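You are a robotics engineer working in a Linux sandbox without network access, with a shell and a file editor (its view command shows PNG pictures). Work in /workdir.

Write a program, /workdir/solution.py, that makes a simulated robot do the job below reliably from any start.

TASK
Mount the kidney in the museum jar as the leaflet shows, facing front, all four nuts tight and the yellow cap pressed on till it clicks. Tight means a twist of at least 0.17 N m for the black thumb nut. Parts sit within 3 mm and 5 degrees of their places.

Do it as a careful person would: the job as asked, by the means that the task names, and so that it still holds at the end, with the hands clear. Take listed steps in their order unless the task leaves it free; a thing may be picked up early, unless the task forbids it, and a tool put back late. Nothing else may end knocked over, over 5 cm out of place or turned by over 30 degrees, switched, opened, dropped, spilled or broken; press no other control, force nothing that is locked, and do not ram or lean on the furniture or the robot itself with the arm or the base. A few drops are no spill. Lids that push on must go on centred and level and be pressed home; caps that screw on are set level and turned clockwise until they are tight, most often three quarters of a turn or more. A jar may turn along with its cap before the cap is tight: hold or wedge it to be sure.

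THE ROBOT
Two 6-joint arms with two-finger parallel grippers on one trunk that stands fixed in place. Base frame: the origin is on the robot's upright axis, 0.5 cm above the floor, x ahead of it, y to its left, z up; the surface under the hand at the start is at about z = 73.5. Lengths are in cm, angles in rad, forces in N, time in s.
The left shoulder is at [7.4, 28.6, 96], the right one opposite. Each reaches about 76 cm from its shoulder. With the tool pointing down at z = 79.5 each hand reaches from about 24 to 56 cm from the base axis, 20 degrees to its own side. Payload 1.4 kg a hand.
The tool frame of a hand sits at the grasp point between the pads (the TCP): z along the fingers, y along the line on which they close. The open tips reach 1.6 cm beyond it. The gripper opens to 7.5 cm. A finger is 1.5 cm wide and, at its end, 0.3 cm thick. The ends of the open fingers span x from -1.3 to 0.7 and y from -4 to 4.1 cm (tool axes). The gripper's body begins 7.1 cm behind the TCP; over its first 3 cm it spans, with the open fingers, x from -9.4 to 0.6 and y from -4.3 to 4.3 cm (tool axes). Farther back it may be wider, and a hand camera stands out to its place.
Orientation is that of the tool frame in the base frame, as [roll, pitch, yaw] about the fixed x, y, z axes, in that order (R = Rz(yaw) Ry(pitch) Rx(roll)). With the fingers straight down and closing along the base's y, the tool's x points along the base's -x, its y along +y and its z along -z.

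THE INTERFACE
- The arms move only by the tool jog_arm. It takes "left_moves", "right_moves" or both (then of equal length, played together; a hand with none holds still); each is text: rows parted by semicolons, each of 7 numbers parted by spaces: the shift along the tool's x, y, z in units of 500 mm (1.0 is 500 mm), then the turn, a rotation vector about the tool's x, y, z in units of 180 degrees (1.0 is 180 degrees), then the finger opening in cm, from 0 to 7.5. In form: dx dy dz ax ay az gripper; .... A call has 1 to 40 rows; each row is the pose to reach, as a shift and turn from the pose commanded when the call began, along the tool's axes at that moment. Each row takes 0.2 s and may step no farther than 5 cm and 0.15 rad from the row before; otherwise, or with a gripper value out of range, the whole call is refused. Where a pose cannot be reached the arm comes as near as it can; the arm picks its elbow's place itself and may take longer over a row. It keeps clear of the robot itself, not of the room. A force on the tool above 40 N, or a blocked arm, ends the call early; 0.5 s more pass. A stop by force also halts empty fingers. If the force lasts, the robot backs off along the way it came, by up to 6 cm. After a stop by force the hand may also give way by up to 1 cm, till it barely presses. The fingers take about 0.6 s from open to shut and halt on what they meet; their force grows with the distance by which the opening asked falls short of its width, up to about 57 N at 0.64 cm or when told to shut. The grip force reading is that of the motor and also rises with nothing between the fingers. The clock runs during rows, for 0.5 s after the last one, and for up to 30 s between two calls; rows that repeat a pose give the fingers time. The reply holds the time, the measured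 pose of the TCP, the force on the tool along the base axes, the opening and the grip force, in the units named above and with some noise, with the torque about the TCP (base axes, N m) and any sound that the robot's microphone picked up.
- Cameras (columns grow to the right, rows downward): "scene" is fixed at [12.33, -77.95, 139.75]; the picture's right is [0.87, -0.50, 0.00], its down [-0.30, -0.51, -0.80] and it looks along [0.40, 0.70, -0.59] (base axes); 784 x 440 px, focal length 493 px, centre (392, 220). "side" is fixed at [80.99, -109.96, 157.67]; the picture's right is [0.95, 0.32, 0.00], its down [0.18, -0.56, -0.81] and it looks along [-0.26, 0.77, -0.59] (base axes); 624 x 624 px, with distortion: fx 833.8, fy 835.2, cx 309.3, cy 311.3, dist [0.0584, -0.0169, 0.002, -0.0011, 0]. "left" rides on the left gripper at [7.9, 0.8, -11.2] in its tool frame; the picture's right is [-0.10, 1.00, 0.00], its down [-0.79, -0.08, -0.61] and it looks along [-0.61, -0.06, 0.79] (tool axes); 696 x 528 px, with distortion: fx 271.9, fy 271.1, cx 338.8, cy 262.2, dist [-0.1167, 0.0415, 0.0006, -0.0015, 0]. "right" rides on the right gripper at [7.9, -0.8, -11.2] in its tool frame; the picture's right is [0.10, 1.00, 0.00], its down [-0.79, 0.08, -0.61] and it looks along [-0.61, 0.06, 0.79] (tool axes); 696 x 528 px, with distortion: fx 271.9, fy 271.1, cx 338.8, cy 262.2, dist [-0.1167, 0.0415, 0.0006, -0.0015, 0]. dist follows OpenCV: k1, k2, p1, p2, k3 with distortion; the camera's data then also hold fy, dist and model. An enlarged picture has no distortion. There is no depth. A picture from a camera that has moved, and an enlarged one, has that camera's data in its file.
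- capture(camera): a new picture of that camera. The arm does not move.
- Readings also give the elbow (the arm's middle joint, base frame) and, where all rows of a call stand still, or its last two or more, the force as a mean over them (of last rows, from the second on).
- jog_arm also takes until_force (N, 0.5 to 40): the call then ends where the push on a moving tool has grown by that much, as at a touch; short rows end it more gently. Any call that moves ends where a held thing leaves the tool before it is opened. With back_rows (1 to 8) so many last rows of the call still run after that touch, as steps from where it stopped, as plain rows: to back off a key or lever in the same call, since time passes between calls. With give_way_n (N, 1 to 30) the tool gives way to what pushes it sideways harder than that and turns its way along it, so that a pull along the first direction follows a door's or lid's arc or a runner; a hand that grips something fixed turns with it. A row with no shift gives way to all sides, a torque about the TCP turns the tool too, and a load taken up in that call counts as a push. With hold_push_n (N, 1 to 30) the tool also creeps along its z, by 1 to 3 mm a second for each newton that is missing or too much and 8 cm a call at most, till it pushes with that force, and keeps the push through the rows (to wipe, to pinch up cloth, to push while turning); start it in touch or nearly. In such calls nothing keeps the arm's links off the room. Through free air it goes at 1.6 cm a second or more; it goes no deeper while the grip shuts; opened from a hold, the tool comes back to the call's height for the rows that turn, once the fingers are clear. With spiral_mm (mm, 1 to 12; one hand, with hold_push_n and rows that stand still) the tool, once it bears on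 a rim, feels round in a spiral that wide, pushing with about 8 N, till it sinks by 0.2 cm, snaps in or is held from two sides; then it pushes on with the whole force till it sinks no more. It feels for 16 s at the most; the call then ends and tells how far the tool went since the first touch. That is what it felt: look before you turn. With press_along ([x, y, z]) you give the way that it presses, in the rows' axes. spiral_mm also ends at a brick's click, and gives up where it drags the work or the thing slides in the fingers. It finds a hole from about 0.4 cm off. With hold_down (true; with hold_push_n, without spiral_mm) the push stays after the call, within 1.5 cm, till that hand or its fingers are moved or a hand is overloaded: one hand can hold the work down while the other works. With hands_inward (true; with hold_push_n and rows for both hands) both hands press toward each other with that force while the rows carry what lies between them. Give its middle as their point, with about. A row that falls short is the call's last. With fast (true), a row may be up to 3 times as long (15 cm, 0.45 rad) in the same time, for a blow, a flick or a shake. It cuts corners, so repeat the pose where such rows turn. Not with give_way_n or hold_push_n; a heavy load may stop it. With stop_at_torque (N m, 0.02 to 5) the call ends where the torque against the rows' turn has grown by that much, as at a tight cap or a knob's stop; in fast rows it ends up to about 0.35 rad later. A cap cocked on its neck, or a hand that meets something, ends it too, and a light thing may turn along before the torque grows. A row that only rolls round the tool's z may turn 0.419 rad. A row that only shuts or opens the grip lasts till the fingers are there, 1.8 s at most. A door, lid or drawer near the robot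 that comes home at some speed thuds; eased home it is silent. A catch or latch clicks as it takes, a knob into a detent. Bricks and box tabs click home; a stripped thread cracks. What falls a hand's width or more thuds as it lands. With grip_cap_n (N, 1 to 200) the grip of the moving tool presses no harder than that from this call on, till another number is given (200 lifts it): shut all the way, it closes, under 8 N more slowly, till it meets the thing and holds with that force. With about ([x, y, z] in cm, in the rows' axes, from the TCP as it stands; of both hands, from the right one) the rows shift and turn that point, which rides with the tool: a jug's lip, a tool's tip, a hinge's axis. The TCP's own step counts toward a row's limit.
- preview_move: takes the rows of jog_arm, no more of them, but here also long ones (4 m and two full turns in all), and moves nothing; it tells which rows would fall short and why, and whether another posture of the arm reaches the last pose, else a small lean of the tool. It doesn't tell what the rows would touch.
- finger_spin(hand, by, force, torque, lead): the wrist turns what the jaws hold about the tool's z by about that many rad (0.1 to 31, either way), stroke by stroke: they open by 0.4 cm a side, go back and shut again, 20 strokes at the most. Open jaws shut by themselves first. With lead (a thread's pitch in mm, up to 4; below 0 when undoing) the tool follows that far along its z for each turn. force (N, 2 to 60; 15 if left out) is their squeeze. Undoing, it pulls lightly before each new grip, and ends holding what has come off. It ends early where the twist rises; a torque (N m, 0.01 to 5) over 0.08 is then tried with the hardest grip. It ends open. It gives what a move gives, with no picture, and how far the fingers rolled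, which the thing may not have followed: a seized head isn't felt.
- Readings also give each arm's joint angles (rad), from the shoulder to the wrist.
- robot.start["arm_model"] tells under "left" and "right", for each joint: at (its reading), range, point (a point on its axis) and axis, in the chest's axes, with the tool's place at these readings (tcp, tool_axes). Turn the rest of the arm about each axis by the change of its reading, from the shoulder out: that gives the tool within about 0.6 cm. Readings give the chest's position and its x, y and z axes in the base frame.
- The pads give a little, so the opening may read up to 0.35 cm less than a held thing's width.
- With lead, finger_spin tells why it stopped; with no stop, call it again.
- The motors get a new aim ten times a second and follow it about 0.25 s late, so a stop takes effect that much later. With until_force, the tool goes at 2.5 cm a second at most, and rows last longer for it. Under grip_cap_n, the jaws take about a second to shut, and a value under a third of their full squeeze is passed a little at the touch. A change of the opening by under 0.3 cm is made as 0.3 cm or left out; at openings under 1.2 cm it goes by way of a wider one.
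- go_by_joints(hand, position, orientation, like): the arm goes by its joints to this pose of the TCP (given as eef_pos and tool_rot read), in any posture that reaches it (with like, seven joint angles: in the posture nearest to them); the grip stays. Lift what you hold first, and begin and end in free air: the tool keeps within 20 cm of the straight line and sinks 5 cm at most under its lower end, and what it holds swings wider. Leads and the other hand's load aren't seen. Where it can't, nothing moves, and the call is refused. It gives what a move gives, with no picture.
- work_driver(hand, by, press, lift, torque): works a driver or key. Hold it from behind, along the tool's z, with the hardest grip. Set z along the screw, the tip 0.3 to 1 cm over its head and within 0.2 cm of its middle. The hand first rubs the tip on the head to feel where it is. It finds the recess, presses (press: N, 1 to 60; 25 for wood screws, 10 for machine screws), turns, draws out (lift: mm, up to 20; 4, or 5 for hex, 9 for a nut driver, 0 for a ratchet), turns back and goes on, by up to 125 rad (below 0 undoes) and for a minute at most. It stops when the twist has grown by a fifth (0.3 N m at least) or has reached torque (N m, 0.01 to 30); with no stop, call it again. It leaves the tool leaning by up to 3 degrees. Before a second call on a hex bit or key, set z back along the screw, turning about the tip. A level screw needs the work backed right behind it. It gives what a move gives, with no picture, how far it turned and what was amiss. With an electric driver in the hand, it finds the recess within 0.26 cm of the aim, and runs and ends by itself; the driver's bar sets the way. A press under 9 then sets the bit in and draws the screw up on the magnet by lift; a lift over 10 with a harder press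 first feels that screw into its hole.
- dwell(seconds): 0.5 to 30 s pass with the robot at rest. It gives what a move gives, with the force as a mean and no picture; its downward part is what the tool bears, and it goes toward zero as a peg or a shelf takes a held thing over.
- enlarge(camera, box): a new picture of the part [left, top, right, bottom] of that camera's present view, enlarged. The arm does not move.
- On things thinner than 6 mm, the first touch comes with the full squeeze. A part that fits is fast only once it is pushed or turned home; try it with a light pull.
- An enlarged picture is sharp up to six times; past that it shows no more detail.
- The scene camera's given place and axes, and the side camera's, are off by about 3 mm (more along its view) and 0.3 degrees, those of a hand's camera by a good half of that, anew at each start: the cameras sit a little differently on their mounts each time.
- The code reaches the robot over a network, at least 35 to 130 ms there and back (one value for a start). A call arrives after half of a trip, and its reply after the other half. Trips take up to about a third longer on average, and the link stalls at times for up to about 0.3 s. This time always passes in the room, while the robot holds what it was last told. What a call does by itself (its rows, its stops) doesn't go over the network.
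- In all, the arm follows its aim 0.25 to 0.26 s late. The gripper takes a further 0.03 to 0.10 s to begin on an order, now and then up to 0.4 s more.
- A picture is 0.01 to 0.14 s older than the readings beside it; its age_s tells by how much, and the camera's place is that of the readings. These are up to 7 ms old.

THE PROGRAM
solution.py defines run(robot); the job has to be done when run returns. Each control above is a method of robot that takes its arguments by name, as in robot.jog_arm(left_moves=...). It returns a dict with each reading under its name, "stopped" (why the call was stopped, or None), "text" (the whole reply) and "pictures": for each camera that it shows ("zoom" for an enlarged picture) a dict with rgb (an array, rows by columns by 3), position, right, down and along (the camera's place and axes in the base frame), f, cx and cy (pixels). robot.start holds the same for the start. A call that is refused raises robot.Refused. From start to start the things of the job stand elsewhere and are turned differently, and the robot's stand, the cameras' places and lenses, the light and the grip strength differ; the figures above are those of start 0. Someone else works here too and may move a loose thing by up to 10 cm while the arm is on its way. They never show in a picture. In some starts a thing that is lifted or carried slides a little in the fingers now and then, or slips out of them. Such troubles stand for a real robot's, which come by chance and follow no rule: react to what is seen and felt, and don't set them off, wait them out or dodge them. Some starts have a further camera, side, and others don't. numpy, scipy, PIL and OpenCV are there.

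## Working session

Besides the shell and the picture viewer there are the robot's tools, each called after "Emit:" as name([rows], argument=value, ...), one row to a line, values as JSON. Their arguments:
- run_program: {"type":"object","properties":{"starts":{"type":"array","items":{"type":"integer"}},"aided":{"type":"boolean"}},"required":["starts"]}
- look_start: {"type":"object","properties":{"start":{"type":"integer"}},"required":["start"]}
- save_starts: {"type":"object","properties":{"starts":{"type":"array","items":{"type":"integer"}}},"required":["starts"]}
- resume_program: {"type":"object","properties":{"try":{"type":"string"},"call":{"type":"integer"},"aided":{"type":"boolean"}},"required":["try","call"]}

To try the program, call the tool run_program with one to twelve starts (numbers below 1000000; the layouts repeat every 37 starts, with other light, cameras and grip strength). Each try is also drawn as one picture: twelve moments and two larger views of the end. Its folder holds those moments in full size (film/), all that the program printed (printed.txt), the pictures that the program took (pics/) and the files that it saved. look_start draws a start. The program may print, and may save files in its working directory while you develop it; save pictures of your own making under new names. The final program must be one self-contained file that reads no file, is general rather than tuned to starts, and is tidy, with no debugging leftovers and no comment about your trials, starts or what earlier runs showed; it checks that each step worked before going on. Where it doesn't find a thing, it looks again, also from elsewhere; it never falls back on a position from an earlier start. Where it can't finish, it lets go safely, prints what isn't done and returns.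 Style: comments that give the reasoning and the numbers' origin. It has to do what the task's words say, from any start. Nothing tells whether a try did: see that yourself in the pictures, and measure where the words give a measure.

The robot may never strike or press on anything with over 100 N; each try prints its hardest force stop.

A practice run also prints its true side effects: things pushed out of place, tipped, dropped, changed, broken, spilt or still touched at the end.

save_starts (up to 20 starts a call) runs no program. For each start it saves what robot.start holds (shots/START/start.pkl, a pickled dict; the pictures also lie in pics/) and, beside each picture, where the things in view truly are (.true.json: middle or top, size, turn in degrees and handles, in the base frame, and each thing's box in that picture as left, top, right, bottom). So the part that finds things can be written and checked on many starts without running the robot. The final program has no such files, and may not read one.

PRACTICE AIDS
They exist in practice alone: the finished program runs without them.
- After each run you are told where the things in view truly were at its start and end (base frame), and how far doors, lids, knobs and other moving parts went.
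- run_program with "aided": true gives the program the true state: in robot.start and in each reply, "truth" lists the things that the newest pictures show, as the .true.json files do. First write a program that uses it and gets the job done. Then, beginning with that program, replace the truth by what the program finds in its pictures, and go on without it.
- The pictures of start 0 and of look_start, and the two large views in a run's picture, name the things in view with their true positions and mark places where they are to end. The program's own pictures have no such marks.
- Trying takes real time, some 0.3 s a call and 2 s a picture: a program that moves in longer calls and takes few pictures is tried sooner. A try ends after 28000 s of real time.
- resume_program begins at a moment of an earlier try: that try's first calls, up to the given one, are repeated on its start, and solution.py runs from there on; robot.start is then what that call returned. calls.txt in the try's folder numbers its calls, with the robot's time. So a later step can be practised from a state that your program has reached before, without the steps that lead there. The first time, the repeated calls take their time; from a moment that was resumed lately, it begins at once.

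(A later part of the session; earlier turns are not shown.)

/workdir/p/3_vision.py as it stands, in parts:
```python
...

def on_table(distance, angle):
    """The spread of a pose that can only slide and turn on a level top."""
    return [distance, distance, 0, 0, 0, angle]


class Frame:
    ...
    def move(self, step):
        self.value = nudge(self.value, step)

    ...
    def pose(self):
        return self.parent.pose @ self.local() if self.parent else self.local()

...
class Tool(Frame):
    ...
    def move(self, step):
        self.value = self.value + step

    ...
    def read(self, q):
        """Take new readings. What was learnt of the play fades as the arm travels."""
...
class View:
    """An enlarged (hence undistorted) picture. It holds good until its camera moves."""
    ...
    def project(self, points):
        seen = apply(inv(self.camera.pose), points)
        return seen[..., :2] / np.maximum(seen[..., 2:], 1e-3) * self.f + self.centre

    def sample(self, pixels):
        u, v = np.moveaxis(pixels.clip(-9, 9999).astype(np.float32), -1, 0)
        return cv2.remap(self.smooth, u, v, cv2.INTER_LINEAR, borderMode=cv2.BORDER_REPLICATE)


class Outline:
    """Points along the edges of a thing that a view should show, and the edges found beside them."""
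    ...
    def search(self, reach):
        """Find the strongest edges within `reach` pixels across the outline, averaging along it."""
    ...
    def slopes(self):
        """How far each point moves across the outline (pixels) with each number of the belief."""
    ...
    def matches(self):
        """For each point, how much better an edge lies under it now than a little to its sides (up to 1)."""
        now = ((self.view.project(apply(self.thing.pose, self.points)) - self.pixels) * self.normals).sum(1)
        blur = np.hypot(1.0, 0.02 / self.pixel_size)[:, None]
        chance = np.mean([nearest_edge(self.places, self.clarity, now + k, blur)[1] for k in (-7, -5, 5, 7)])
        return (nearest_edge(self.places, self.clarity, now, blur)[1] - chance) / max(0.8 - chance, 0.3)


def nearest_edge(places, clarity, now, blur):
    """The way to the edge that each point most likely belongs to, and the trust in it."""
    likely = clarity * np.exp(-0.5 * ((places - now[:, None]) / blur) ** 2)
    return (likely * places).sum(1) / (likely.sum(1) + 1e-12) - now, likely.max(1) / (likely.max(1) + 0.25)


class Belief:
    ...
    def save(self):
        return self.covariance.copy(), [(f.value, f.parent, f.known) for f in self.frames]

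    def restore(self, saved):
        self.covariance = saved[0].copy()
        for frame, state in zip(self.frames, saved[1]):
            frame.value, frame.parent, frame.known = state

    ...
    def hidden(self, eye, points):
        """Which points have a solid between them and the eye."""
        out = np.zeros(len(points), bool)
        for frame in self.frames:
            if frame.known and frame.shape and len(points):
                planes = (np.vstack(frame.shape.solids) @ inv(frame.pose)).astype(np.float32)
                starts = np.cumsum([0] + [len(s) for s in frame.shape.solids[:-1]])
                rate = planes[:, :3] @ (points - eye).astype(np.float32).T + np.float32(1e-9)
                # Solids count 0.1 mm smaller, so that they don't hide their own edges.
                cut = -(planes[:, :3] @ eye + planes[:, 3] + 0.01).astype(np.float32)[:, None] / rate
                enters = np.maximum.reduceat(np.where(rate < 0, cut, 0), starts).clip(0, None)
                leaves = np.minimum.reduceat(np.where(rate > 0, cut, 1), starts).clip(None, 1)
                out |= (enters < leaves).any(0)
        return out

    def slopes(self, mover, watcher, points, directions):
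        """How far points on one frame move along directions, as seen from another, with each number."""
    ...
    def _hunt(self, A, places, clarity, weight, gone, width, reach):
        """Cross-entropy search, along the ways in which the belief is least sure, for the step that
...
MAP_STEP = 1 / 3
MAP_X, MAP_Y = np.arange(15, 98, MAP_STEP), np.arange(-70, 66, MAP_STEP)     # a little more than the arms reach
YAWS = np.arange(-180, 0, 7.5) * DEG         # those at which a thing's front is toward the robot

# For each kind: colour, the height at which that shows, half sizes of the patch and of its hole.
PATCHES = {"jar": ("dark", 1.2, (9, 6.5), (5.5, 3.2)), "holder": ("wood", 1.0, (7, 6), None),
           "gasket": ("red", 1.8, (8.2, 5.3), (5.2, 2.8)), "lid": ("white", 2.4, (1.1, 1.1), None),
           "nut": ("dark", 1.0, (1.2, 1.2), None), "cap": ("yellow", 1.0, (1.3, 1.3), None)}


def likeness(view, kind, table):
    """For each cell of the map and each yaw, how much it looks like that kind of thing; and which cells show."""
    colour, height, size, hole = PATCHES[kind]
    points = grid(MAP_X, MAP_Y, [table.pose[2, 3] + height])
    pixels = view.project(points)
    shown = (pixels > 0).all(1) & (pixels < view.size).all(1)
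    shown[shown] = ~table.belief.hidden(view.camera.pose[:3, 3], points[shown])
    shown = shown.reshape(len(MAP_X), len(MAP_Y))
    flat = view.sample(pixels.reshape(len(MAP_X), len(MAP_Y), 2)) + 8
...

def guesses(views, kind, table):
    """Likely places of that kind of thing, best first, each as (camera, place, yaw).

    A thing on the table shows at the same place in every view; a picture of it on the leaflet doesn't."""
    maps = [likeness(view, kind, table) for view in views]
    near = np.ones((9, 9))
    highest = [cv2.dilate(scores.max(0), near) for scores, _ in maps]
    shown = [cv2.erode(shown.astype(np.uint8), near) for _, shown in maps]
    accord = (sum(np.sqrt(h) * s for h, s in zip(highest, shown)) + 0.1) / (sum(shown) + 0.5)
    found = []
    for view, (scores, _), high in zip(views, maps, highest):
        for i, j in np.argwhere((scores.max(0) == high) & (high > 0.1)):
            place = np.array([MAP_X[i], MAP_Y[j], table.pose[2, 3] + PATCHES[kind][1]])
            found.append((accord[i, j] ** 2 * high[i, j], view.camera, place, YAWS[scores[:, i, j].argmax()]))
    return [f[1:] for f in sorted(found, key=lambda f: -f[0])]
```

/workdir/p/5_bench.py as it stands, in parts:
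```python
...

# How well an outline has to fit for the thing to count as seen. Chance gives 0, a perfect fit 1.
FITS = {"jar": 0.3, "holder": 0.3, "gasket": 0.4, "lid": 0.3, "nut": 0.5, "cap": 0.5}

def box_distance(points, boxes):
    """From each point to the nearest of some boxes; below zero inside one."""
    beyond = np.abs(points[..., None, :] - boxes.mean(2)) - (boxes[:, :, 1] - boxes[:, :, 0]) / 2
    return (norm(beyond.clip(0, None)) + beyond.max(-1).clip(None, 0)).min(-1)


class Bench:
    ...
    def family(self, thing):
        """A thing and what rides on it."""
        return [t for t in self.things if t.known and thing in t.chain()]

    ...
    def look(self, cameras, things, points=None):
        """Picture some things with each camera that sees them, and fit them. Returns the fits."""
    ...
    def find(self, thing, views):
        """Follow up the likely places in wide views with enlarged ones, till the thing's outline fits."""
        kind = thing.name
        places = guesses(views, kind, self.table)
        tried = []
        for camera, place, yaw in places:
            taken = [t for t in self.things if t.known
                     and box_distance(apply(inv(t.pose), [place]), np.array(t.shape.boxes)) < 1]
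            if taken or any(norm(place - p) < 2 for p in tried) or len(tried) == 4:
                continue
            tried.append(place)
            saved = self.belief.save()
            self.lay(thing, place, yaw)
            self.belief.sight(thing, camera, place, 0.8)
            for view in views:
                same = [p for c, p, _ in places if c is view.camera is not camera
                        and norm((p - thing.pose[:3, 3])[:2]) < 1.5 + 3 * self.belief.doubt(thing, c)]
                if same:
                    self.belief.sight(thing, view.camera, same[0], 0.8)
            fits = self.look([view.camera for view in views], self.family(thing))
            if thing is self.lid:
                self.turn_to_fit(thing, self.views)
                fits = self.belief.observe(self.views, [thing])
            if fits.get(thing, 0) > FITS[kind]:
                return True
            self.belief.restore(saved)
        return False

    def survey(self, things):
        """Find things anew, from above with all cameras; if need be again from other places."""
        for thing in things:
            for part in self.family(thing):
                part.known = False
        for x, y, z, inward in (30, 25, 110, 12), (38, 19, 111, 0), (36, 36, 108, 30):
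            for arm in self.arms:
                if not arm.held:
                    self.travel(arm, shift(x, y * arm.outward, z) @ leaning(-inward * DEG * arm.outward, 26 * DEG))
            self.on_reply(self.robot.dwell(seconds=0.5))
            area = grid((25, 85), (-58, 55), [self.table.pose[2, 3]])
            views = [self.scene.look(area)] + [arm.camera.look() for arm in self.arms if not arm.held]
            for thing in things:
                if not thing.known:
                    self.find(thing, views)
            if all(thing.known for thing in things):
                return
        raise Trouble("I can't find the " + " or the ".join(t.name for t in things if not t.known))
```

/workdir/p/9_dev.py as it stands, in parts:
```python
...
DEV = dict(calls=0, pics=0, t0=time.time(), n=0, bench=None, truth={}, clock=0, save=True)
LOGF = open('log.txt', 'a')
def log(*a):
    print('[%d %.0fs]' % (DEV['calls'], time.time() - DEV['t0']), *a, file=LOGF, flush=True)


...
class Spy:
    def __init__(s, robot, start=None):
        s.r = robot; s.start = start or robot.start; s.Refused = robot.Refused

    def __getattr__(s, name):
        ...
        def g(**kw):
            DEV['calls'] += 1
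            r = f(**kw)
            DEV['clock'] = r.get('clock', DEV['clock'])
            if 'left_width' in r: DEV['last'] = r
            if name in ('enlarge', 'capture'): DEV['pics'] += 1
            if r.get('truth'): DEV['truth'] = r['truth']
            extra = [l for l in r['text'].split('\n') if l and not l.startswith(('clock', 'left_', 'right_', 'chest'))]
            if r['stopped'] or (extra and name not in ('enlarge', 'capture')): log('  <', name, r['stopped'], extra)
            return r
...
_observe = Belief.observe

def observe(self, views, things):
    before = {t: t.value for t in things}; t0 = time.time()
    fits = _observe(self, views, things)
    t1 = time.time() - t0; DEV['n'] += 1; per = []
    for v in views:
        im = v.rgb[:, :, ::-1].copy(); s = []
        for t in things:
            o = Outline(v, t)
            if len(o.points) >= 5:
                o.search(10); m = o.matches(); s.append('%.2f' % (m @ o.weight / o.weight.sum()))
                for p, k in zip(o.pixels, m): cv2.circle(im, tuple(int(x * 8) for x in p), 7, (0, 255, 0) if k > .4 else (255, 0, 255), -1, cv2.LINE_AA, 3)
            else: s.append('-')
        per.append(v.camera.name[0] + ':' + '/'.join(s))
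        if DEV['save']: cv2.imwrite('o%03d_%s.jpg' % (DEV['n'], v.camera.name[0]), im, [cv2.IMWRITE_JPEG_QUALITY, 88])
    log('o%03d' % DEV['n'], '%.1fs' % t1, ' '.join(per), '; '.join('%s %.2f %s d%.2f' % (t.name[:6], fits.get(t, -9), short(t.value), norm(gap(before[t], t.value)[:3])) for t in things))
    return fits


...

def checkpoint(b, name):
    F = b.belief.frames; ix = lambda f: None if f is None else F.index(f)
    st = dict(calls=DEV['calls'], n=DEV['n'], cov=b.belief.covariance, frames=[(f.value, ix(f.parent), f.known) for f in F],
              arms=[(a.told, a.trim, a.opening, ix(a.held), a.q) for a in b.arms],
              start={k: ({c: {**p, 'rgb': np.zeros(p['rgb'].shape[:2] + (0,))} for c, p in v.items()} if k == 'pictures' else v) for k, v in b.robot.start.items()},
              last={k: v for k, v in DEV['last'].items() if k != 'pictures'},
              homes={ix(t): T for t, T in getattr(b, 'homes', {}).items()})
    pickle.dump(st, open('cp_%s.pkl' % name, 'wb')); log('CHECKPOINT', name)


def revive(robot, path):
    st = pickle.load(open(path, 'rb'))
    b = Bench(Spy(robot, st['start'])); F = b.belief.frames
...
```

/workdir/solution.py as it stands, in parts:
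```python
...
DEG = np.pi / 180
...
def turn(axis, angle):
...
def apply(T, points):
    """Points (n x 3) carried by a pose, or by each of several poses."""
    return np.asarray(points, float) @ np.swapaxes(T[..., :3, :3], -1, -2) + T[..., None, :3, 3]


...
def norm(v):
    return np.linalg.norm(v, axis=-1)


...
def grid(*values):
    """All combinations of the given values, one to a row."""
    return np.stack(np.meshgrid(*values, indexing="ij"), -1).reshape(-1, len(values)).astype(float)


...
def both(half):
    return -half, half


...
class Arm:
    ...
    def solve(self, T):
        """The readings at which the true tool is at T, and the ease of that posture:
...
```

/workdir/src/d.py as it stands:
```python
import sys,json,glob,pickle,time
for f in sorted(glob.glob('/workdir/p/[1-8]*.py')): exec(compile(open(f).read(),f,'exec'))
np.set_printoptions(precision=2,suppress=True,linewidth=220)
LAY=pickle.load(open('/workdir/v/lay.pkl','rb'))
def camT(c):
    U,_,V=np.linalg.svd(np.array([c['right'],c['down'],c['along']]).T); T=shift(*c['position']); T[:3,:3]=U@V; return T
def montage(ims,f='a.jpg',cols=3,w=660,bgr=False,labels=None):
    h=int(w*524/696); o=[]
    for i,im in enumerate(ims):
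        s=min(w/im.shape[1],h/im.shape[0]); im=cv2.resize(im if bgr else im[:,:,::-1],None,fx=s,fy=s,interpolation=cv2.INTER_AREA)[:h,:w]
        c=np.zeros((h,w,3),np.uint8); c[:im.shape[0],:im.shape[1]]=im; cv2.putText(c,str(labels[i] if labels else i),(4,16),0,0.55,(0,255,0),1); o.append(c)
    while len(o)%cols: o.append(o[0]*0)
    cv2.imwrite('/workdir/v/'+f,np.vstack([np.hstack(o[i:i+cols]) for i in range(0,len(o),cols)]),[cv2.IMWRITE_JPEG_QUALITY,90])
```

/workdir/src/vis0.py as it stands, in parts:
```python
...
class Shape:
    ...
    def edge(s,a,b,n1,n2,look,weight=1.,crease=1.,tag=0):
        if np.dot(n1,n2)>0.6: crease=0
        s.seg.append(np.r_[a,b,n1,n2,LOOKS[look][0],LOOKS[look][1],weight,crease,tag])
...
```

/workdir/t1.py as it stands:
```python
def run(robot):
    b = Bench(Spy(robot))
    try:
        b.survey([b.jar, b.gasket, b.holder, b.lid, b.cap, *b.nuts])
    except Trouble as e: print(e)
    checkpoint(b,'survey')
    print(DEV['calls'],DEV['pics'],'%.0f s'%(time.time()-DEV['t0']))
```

```bash
cd /workdir; cut -c1-260 runs/010_start0/log.txt; cut -c1-260 runs/010_start8/log.txt | head -20; ls runs/010_start0 | head -5
cat > m <<'E'
#!/usr/bin/env python3
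import sys,glob,cv2,numpy as np
# usage: m run cols width pattern...
run=glob.glob('/workdir/runs/'+sys.argv[1].replace('.','*_start')if'.'in sys.argv[1] else '/workdir/runs/%s_*'%sys.argv[1])[0]
cols,w=int(sys.argv[2]),int(sys.argv[3]); fs=[f for p in sys.argv[4:] for f in sorted(glob.glob(run+'/'+p+'*')) if f.endswith(('jpg','png'))]
h=int(w*524/696); o=[]
for f in fs:
    im=cv2.imread(f)
    if f.endswith(('_l.jpg','_r.jpg')): im=im[::-1,::-1]
    s=min(w/im.shape[1],h/im.shape[0]); im=cv2.resize(im,None,fx=s,fy=s,interpolation=cv2.INTER_AREA)[:h,:w]
    c=np.zeros((h,w,3),np.uint8); c[:im.shape[0],:im.shape[1]]=im; cv2.putText(c,f.split('/')[-1][:-4],(4,16),0,0.5,(0,255,255),1); o.append(c)
while len(o)%cols: o.append(o[0]*0)
cv2.imwrite('/workdir/v/m.jpg',np.vstack([np.hstack(o[i:i+cols]) for i in range(0,len(o),cols)]),[cv2.IMWRITE_JPEG_QUALITY,90])
E
chmod +x m; ./m 010.0 3 500 o001 o002 o003 o005
```

```text
[1 1s]   < jog_arm None ["left joints allow a turn about the tool's z of: [2.269, -2.269]"]
[2 2s]   < jog_arm None ["right joints allow a turn about the tool's z of: [2.269, -2.269]"]
[10 10s] o001 0.3s s:0.35 l:0.80 r:0.81 jar 0.67 (50.89 -5.59 0.00 | -0.0 0.0 -95.1) d1.95
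[14 16s] o002 0.3s s:0.01 l:0.94 r:0.98 gasket 0.72 (43.85 21.88 1.40 | 0.0 0.0 -110.3) d0.21
[18 21s] o003 0.5s s:0.04/-0.02/0.30 l:0.89/0.90/0.68 r:0.83/0.94/0.51 holder 0.57 (70.78 12.21 -0.00 | 0.0 -0.0 -116.7) d0.56; blue p 0.57 (-0.03 3.61 0.78 | -0.0 -0.0 -0.3) d0.03; kidney 0.54 (-0.01 -2.39 0.78 | 1.6 0.0 -0.1) d0.03
[21 26s] o004 0.2s l:0.19 r:0.13 lid 0.16 (56.73 -65.89 0.00 | 0.0 -0.0 174.4) d1.90
[21 29s] o005 0.2s l:0.19 r:0.12 lid 0.16 (56.73 -65.88 0.00 | 0.0 -0.0 174.4) d0.01
[25 33s] o006 0.2s s:-0.00 l:0.27 r:0.28 lid 0.18 (56.63 -38.12 0.00 | 0.0 0.0 -172.0) d0.55
[25 38s] o007 0.2s s:0.01 l:0.84 r:0.95 lid 0.59 (56.63 -38.13 0.00 | 0.0 -0.0 -102.0) d0.01
[28 43s] o008 0.1s s:0.00 l:0.97 cap 0.47 (37.41 -37.57 -0.00 | 0.0 -0.0 -180.0) d0.16
[31 45s] o009 0.1s s:-0.00 l:0.97 cap 0.47 (37.40 -37.56 -0.00 | 0.0 -0.0 -180.0) d0.17
[35 47s] o010 0.1s s:0.18 l:-0.00 r:0.04 cap 0.09 (89.31 -13.29 -0.00 | -0.0 -0.0 -180.0) d0.34
[39 49s] o011 0.1s s:0.01 l:-0.00 r:0.31 cap 0.10 (89.51 -12.63 -0.00 | -0.0 -0.0 -180.0) d0.59
[43 54s] o012 0.1s s:0.01 l:0.87 r:0.86 nut 0.62 (36.52 -20.41 -0.00 | -0.0 0.0 -180.0) d0.47
[47 59s] o013 0.1s s:-0.15 l:0.91 r:0.89 nut 0.55 (46.02 -23.18 0.00 | -0.0 -0.0 -180.0) d1.40
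[51 64s] o014 0.1s s:0.01 l:0.88 r:0.88 nut 0.62 (40.74 -15.55 0.00 | -0.0 -0.0 -180.0) d0.44
[55 69s] o015 0.1s s:0.26 l:0.91 r:0.89 nut 0.69 (47.03 -17.66 -0.00 | -0.0 -0.0 180.0) d0.56
[55 69s] TROUBLE the left arm can't reach there
[55 69s] CHECKPOINT survey
[1 1s]   < jog_arm None ["left joints allow a turn about the tool's z of: [2.094, -2.269]"]
[2 3s]   < jog_arm None ["right joints allow a turn about the tool's z of: [2.269, -2.269]"]
[10 11s] o001 0.3s s:0.79 l:0.72 r:0.82 jar 0.79 (58.69 -3.57 0.00 | -0.0 -0.0 -88.0) d1.60
[14 16s] o002 0.3s s:0.97 l:0.96 r:0.96 gasket 0.96 (53.56 22.68 1.40 | -0.0 0.0 -71.5) d0.39
[18 21s] o003 0.4s s:0.88/0.94/0.79 l:0.92/0.92/0.75 r:0.62/-/0.64 holder 0.84 (75.15 17.05 -0.00 | 0.0 0.0 -122.7) d0.64; blue p 0.93 (-0.00 3.64 0.78 | 0.2 0.0 0.0) d0.04; kidney 0.75 (-0.01 -2.37 0.78 | 1.7 0.0 -0.1) d0.01
[22 26s] o004 0.2s s:0.12 l:0.23 r:0.13 lid 0.15 (66.98 -63.06 0.00 | -0.0 0.0 -178.3) d2.02
[22 30s] o005 0.2s s:0.14 l:0.21 r:0.12 lid 0.15 (67.09 -63.06 0.00 | 0.0 0.0 -178.1) d0.12
[26 34s] o006 0.2s s:0.14 l:0.20 r:0.15 lid 0.16 (67.38 -63.09 -0.00 | -0.0 0.0 -178.8) d1.60
[26 38s] o007 0.2s s:0.14 l:0.20 r:0.14 lid 0.16 (67.35 -63.09 -0.00 | -0.0 0.0 -178.8) d0.02
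[29 42s] o008 0.2s s:0.03 r:0.09 lid 0.06 (89.31 -24.23 0.00 | -0.0 -0.0 -178.9) d1.58
[29 44s] o009 0.1s s:0.09 r:0.09 lid 0.08 (89.37 -24.40 0.00 | 0.0 0.0 -0.5) d0.18
[33 48s] o010 0.2s s:0.05 l:0.07 r:0.07 lid 0.06 (67.32 14.73 0.00 | 0.0 -0.0 -174.8) d0.71
[33 52s] o011 0.2s s:0.05 l:0.06 r:0.11 lid 0.07 (67.35 14.73 -0.00 | -0.0 0.0 -65.4) d0.03
[37 58s] o012 0.1s s:0.95 l:0.93 r:0.95 cap 0.94 (50.98 -47.22 0.00 | 0.0 0.0 -180.0) d1.02
[41 63s] o013 0.1s s:0.93 l:0.90 r:0.89 nut 0.91 (50.70 -21.14 -0.00 | -0.0 -0.0 180.0) d0.74
[45 68s] o014 0.1s s:0.93 l:0.92 r:0.89 nut 0.91 (47.18 -14.78 -0.00 | -0.0 -0.0 180.0) d0.54
[49 72s] o015 0.1s s:0.94 l:0.89 r:0.86 nut 0.89 (46.07 -26.97 -0.00 | -0.0 -0.0 -180.0) d0.51
[53 77s] o016 0.1s s:0.84 l:0.59 r:0.89 nut 0.79 (44.92 -22.64 0.00 | -0.0 -0.0 180.0) d0.67
[54 78s]   < jog_arm None ["left joints allow a turn about the tool's z of: [2.443, -1.745]"]
[55 79s]   < jog_arm None ["right joints allow a turn about the tool's z of: [1.745, -2.443]"]
calls.txt
cp_survey.pkl
film
film.png
log.txt
```

View /workdir/v/m.jpg

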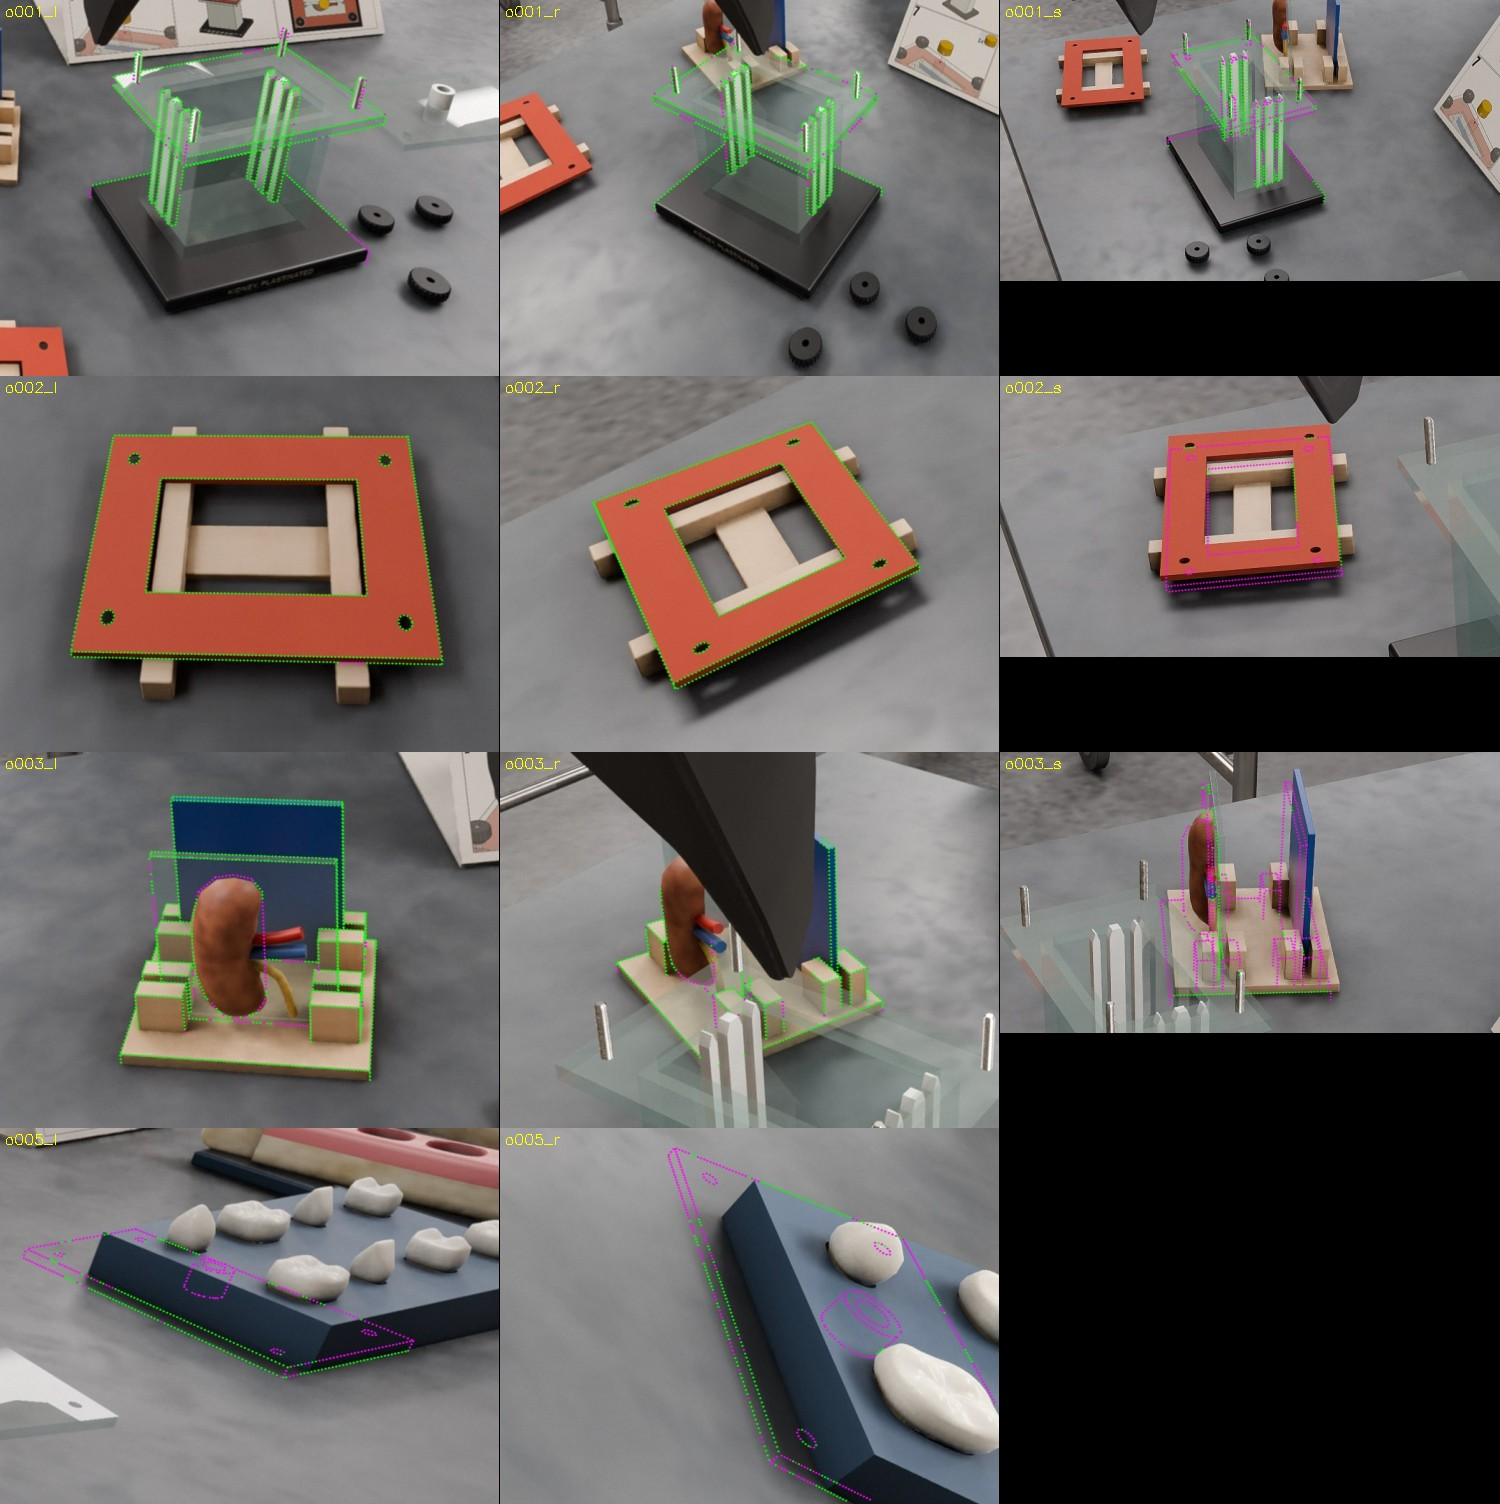

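```bash
cd /workdir; grep " lid " runs/010_start8/log.txt | cut -c1-120 | tail -16; ls runs/010_start8/pics | grep png | head -9; ./m 010.8 3 660 pics/004 pics/005 pics/006
```

```text
[63 86s] o017 0.2s s:0.10 l:0.18 r:0.06 lid 0.11 (67.61 -62.97 0.00 | 0.0 0.0 -178.2) d0.97
[63 90s] o018 0.2s s:0.10 l:0.19 r:0.06 lid 0.11 (67.60 -63.00 0.00 | 0.0 0.0 -178.3) d0.03
[67 95s] o019 0.3s s:0.16 l:0.12 r:0.16 lid 0.15 (71.92 -64.62 -0.00 | -0.0 0.0 -178.0) d1.61
[67 99s] o020 0.2s s:0.16 l:0.11 r:0.16 lid 0.15 (71.94 -64.63 -0.00 | -0.0 0.0 -178.0) d0.02
[71 104s] o021 0.2s s:0.05 l:0.08 r:0.07 lid 0.07 (67.03 15.52 0.00 | 0.0 0.0 179.8) d0.45
[71 108s] o022 0.2s s:0.06 l:0.08 r:0.08 lid 0.07 (67.03 15.55 0.00 | -0.0 0.0 179.7) d0.03
[75 112s] o023 0.2s s:0.05 l:0.16 r:0.06 lid 0.09 (76.79 -69.90 0.00 | -0.0 -0.0 -176.4) d0.28
[75 117s] o024 0.2s s:0.05 l:0.16 r:0.06 lid 0.09 (76.89 -69.90 0.00 | -0.0 -0.0 -176.5) d0.10
[85 129s] o025 0.2s s:0.10 l:0.16 r:0.13 lid 0.14 (71.11 -64.70 -0.00 | 0.0 0.0 -177.8) d2.06
[85 133s] o026 0.2s s:0.11 l:0.21 r:0.14 lid 0.15 (71.15 -64.70 0.00 | 0.0 0.0 -177.8) d0.03
[89 137s] o027 0.2s s:0.12 l:0.25 r:0.03 lid 0.11 (67.52 -64.77 -0.00 | 0.0 0.0 -178.1) d1.35
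[89 141s] o028 0.2s s:0.13 l:0.25 r:0.03 lid 0.11 (67.49 -64.78 -0.00 | 0.0 0.0 -178.0) d0.03
[93 146s] o029 0.2s s:0.15 l:0.22 r:0.11 lid 0.15 (67.37 -62.93 0.00 | -0.0 0.0 -178.0) d2.88
[93 150s] o030 0.2s s:0.16 l:0.24 r:0.11 lid 0.15 (67.40 -62.91 0.00 | -0.0 -0.0 -178.2) d0.03
[97 154s] o031 0.2s s:0.16 l:0.29 r:0.17 lid 0.18 (74.98 -68.70 0.00 | 0.0 -0.0 -178.2) d1.66
[97 158s] o032 0.2s s:0.16 l:0.30 r:0.18 lid 0.18 (74.98 -68.70 0.00 | 0.0 -0.0 -178.2) d0.01
000_left.png
000_right.png
000_scene.png
000_side.png
005_zoom.png
006_zoom.png
007_zoom.png
009_zoom.png
010_zoom.png
```

View /workdir/v/m.jpg

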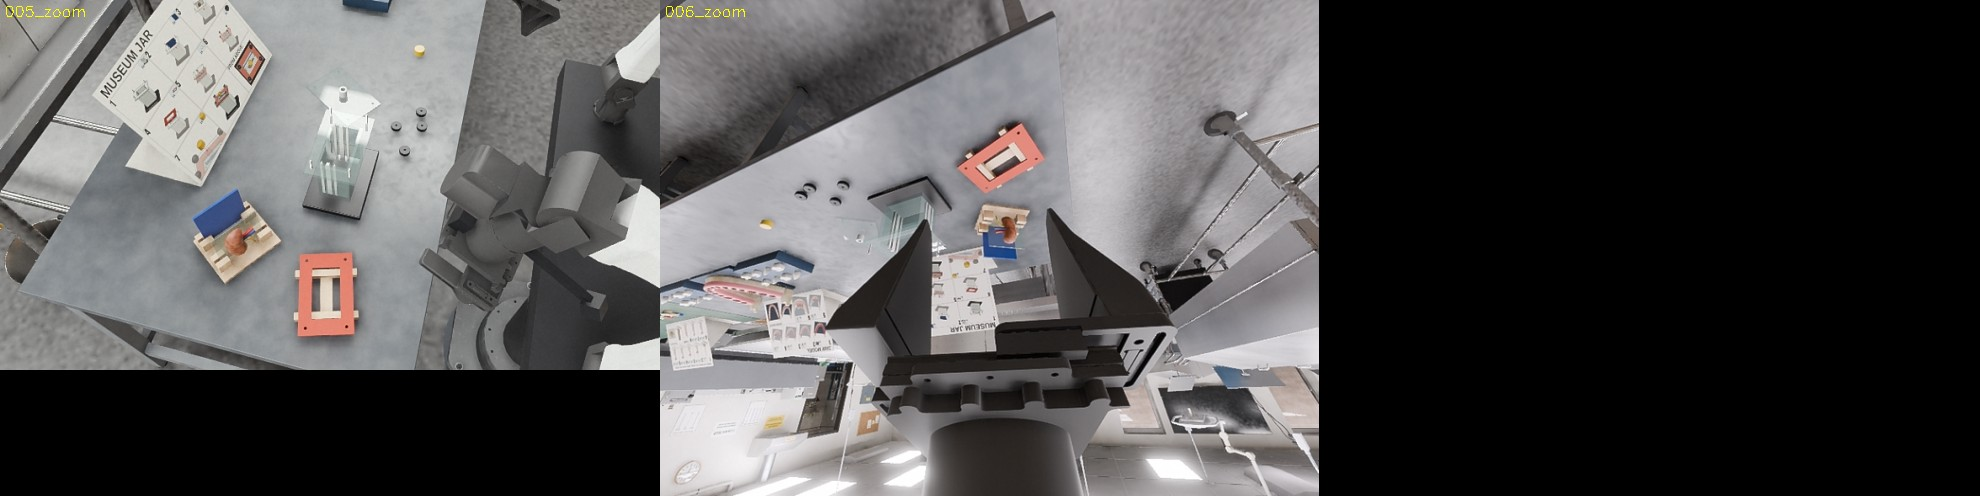

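```bash
cd /workdir; df -h . | tail -1; du -sh runs; python3 - <<'E'
s=open('/workdir/p/3_vision.py').read()
a=s.index('    def observe('); b=s.index('# -----',a)
s=s[:a]+'''    def _fit(self, pairs, widths, moved):
        """Lay outlines, given as (view, thing), on their pictures, searching so many standard deviations
        wide in turn. `moved` is how far the mean has come already from where the covariance was centred.
        Returns that anew, and for each outline its fit (0 by chance, 1 at best) and its weight."""
        n = len(moved)
        root = np.linalg.cholesky(self.covariance + 1e-12 * np.eye(n))
        gone, information = np.linalg.solve(root, moved), np.eye(n)
        for width in widths:
            outlines = [o for o in (Outline(*pair) for pair in pairs) if len(o.points) >= 12]
            if not outlines:
                break
            A = np.vstack([o.slopes() for o in outlines]) @ root
            doubt = np.percentile(norm(A), 95) * width
            reach = int(np.clip(2.5 * doubt, 10, 120))
            for o in outlines:
                o.search(reach)
            places, clarity, pixel_size = (np.concatenate([getattr(o, name) for o in outlines])
                                           for name in ("places", "clarity", "pixel_size"))
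            # Errors along an outline hang together: count it as 40 free points at most, each good
            # to 0.6 pixels and to 0.15 mm of the shape.
            weight = np.concatenate([o.weight * min(1, 40 / o.weight.sum()) for o in outlines])
            worth = weight / (0.6 ** 2 + (0.015 / pixel_size) ** 2)
            step = self._hunt(A, places, clarity, weight, gone, width, reach) if doubt > 1.5 else np.zeros(n)
            for blur in np.geomspace(2.2, 0.9, 8):
                way, trust = nearest_edge(places, clarity, A @ step, np.hypot(blur, 0.012 / pixel_size)[:, None])
                weighted = A.T * (worth * trust)
                information = weighted @ A + np.eye(n)
                step = step + np.linalg.solve(information, weighted @ way - step - gone)
            self.move(root @ step)
            gone += step
        self.covariance = root @ np.linalg.solve(information, root.T)
        return root @ gone, {(o.view, o.thing): (np.average(o.matches(), weights=o.weight), o.weight.sum())
                             for o in outlines}

    def observe(self, views, things):
        """Fit things to pictures: one picture after the other, searching wider while an outline fits
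        badly, then all outlines that did fit together. Returns for each thing its fit in each view that
        should show it, best first."""
        prior, moved, fits = self.covariance.copy(), np.zeros(len(self.covariance)), {}
        for view in views:
            before, tries = self.save(), []
            for width in 1, 2, 4:
                self.restore(before)
                step, found = self._fit([(view, thing) for thing in things], (width, 0.3, 0), np.zeros_like(moved))
                tries.append((sum(fit * np.sqrt(weight) for fit, weight in found.values()) / width ** 0.15,
                              step, found, self.save()))
                if all(fit > 0.65 for fit, _ in found.values()):
                    break
            _, step, found, after = max(tries, key=lambda t: t[0])
            fits.update(found)
            good = any(fit > SEEN for fit, _ in found.values())
            self.restore(after if good else before)
            moved += step * good
        self.covariance = prior
        fits.update(self._fit([pair for pair in fits if fits[pair][0] > SEEN], (0, 0), moved)[1])
        return {thing: sorted((fits[v, t][0] for v, t in fits if t is thing), reverse=True) for thing in things}


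'''+s[b:]
s=s.replace('''def on_table(''','''SEEN = 0.42        # an outline counts as found from this fit on: wrong places give up to 0.35, right ones 0.6 and more


def on_table(''')
a=s.index('def likeness('); b=s.index('def guesses(')
s=s[:a]+'''def flatten(view, table, height):
    """A view laid on the level at that height over the table, and which cells of the map it shows."""
    points = grid(MAP_X, MAP_Y, [table.pose[2, 3] + height])
    pixels = view.project(points)
    shown = (pixels > 0).all(1) & (pixels < view.size).all(1)
    shown[shown] = ~table.belief.hidden(view.camera.pose[:3, 3], points[shown])
    shown = shown.reshape(len(MAP_X), len(MAP_Y))
    flat = view.sample(pixels.reshape(len(MAP_X), len(MAP_Y), 2)) + 8
    if shown.any():
        flat /= np.median(flat[shown], axis=0)       # most of it is grey: this takes out the colour cast
    return flat, shown


def stencil(size, yaw):
    """The x and y, in a thing's own axes, of the cells round it."""
    radius = int((np.hypot(*size) + 2) / MAP_STEP)
    cells = np.arange(-radius, radius + 1) * MAP_STEP
    return apply(turn("z", -yaw), grid(cells, cells, [0]))[:, :2].T.reshape(2, len(cells), -1)


def colour_scores(flat, shown, colour, size, hole):
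    """For each yaw and each cell, how much more of a colour a patch there has than its surroundings."""
    flat = np.where(shown[..., None], flat, 1)
    light = flat.mean(2)
    red, green, blue = np.moveaxis(flat, 2, 0) / light
    small = size[0] < 2
    light = light * 80 / cv2.medianBlur((light * 80).clip(1, 255).astype(np.uint8), 25 if small else 121)

    def ramp(value, zero, one):
        return np.clip((value - zero) / (one - zero), 0, 1)

    evidence = shown * {"dark": ramp(light, 0.9, 0.55) * ramp(abs(red - blue), 0.45, 0.25),
                        "red": ramp(red - green, 0.3, 0.5),
                        "yellow": ramp(green - blue, 0.2, 0.45) * ramp(red - green, 0.55, 0.4),
                        "wood": ramp(red - blue, 0.1, 0.22) * ramp(red - green, 0.45, 0.3)}[colour]
    for yaw in YAWS[:1] if small else YAWS:
        x, y = np.abs(stencil(size, yaw))
        outside = np.hypot(x, y) - size[0] if small else np.maximum(x - size[0], y - size[1])
        patch = (outside < 0) & ~((x < hole[0]) & (y < hole[1]))
        around = (outside > 0.7) & (outside < 2)
        yield cv2.filter2D(evidence.astype(np.float32), -1, patch / patch.sum() - 1.5 * around / around.sum())


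def edge_scores(flat, shown, size):
    """For each yaw and each cell, how well edges run along all four sides of a clear rectangle there."""
    light = np.log(flat.mean(2))
    slope = (cv2.Sobel(light, -1, 0, 1) + 1j * cv2.Sobel(light, -1, 1, 0)) / 8
    # Squaring makes an edge count alike from either side; 1.5 % a cell is a clear edge.
    edges = slope ** 2 / (abs(slope) ** 2 + 0.015 ** 2) * cv2.erode(shown.astype(np.uint8), np.ones((5, 5)))
    for yaw in YAWS:
        x, y = stencil(size, yaw)
        facing = (edges * np.exp(-2j * yaw)).real.astype(np.float32)
        sides = [(1, (abs(x - end) < 0.35) & (abs(y) < size[1])) for end in both(size[0])]
        sides += [(-1, (abs(y - end) < 0.35) & (abs(x) < size[0])) for end in both(size[1])]
        yield np.prod([cv2.filter2D(sign * facing, -1, side / side.sum()).clip(0.01, 1) for sign, side in sides], 0) ** 0.25


def likeness(view, kind, table):
    colour, height, size, hole = PATCHES[kind]
    flat, shown = flatten(view, table, height)
    scores = colour_scores(flat, shown, colour, size, hole) if colour else edge_scores(flat, shown, size)
    return np.array(list(scores)).clip(0, None), shown


'''+s[b:]
s=s.replace('''"holder": ("wood", 1.0, (7, 6), None)''','''"holder": ("wood", 1.0, (7, 6), (0, 0))''').replace('''"lid": ("white", 2.4, (1.1, 1.1), None)''','''"lid": (None, 0.7, (8.2, 5.3), (0, 0))''').replace('(1.2, 1.2), None','(1.2, 1.2), (0, 0)').replace('(1.3, 1.3), None','(1.3, 1.3), (0, 0)')
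s=s.replace('YAWS = np.arange(-180, 0, 7.5) * DEG  ','YAWS = np.arange(-180, 0, 5) * DEG    ')
s=s.replace('''        out = np.zeros(len(points), bool)
        for frame''','''        if len(points) > 4000:
            return np.concatenate([self.hidden(eye, part) for part in np.array_split(points, len(points) // 2000)])
        out = np.zeros(len(points), bool)
        for frame''')
open('/workdir/p/3_vision.py','w').write(s)

s=open('/workdir/p/5_bench.py').read()
a=s.index('# How well an outline has'); b=s.index('def box_distance')
s=s[:a]+s[b:]
s=s.replace('''            if fits.get(thing, 0) > FITS[kind]:''','''            if sum(fits[thing][:2]) > 0.55 * max(len(fits[thing][:2]), 1):''')
s=s.replace('''self.look([view.camera for view in views], self.family(thing))''','''self.look(list(dict.fromkeys(view.camera for view in views)), self.family(thing))''')
s=s.replace('''            area = grid((25, 85), (-58, 55), [self.table.pose[2, 3]])
            views = [self.scene.look(area)] + [arm.camera.look() for arm in self.arms if not arm.held]
''','''            area = grid((30, 50, 80), (-52, 0, 48), [self.table.pose[2, 3]])
            views = [c.look(area) for c in [arm.camera for arm in self.arms if not arm.held] + [self.scene]]
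''')
s=s.replace("(30, 25, 110, 12), (38, 19, 111, 0), (36, 36, 108, 30)","(32, 25, 111, 10), (40, 20, 109, -5), (37, 36, 106, 30)").replace('''arm.outward, 26 * DEG''','''arm.outward, 36 * DEG''')
open('/workdir/p/5_bench.py','w').write(s)

s=open('/workdir/p/9_dev.py').read()
s=s.replace("('clock', 'left_', 'right_', 'chest')","('clock', 'left_', 'right_', 'chest', 'left joints allow', 'right joints allow')")
s=s.replace('''    fits = _observe(self, views, things)
''','''    if DEV['save']:
        pickle.dump((state(DEV['bench']), [pack(v) for v in views], [self.frames.index(t) for t in things]), open('s%03d.pkl' % (DEV['n'] + 1), 'wb'))
    fits = _observe(self, views, things)
''')
s=s.replace("'%s %.2f %s d%.2f' % (t.name[:6], fits.get(t, -9), short","'%s %s d%.2f' % (t.name[:6], short")
s=s.replace('''def checkpoint(b, name):
''','''def pack(v):
    return dict(cam=v.camera.name, f=v.f, cx=v.centre[0] + .5, cy=v.centre[1] + .5, jpg=cv2.imencode('.jpg', v.rgb[:, :, ::-1], [cv2.IMWRITE_JPEG_QUALITY, 96, cv2.IMWRITE_JPEG_SAMPLING_FACTOR, cv2.IMWRITE_JPEG_SAMPLING_FACTOR_444])[1])


_bench = Bench.__init__


def bench_init(s, robot):
    _bench(s, robot if isinstance(robot, Spy) else Spy(robot)); DEV['bench'] = s; DEV['last'] = robot.start


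Bench.__init__ = bench_init
_guesses = guesses


def guesses(views, kind, table):
    DEV['g'] = DEV.get('g', 0) + 1; t0 = time.time()
    if DEV['save']: pickle.dump((state(DEV['bench']), [pack(v) for v in views], kind), open('g%02d_%s.pkl' % (DEV['g'], kind), 'wb'))
    r = _guesses(views, kind, table)
    log('guess %.1fs' % (time.time() - t0), kind, ' '.join('%s(%.0f %.0f)' % (c.name[0], *p[:2]) for c, p, y in r[:7]))
    return r


def checkpoint(b, name):
    pickle.dump(state(b), open('cp_%s.pkl' % name, 'wb')); log('CHECKPOINT', name)


def state(b):
''').replace("    pickle.dump(st, open('cp_%s.pkl' % name, 'wb')); log('CHECKPOINT', name)\n\n\ndef revive(robot, path):\n    st = pickle.load(open(path, 'rb'))","    return st\n\n\ndef revive(robot, st):\n    if isinstance(st, str): st = pickle.load(open(st, 'rb'))")
s=s.replace("s.Refused = robot.Refused","s.Refused = getattr(robot, 'Refused', None)").replace("if len(o.points) >= 5:","if len(o.points) >= 12:")
open('/workdir/p/9_dev.py','w').write(s)
E
cat >> src/d.py <<'E'

import os; os.makedirs('/tmp/w',exist_ok=True); os.chdir('/tmp/w')
exec(compile(open('/workdir/p/9_dev.py').read(),'9_dev','exec')); LOGF=sys.stdout; DEV['save']=False
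def rundir(r): return glob.glob('/workdir/runs/'+(r.replace('.','*_start') if '.' in r else r+'_*'))[0]
def load(r,f):
    x=pickle.load(open(glob.glob(rundir(r)+'/'+f+'*.pkl')[0],'rb'))
    if isinstance(x,dict): return revive(None,x)
    b=revive(None,x[0]); cams={'scene':b.scene,'left':b.left.camera,'right':b.right.camera}
    views=[View({**p,'rgb':cv2.imdecode(p['jpg'],1)[:,:,::-1]},cams[p['cam']]) for p in x[1]]
    return b,views,(x[2] if isinstance(x[2],str) else [b.belief.frames[i] for i in x[2]])
E
./mk t1.py; python3 -m py_compile solution.py
```

```text
/dev/vda        252G  1.9G   80G   3% /
305M	runs
```

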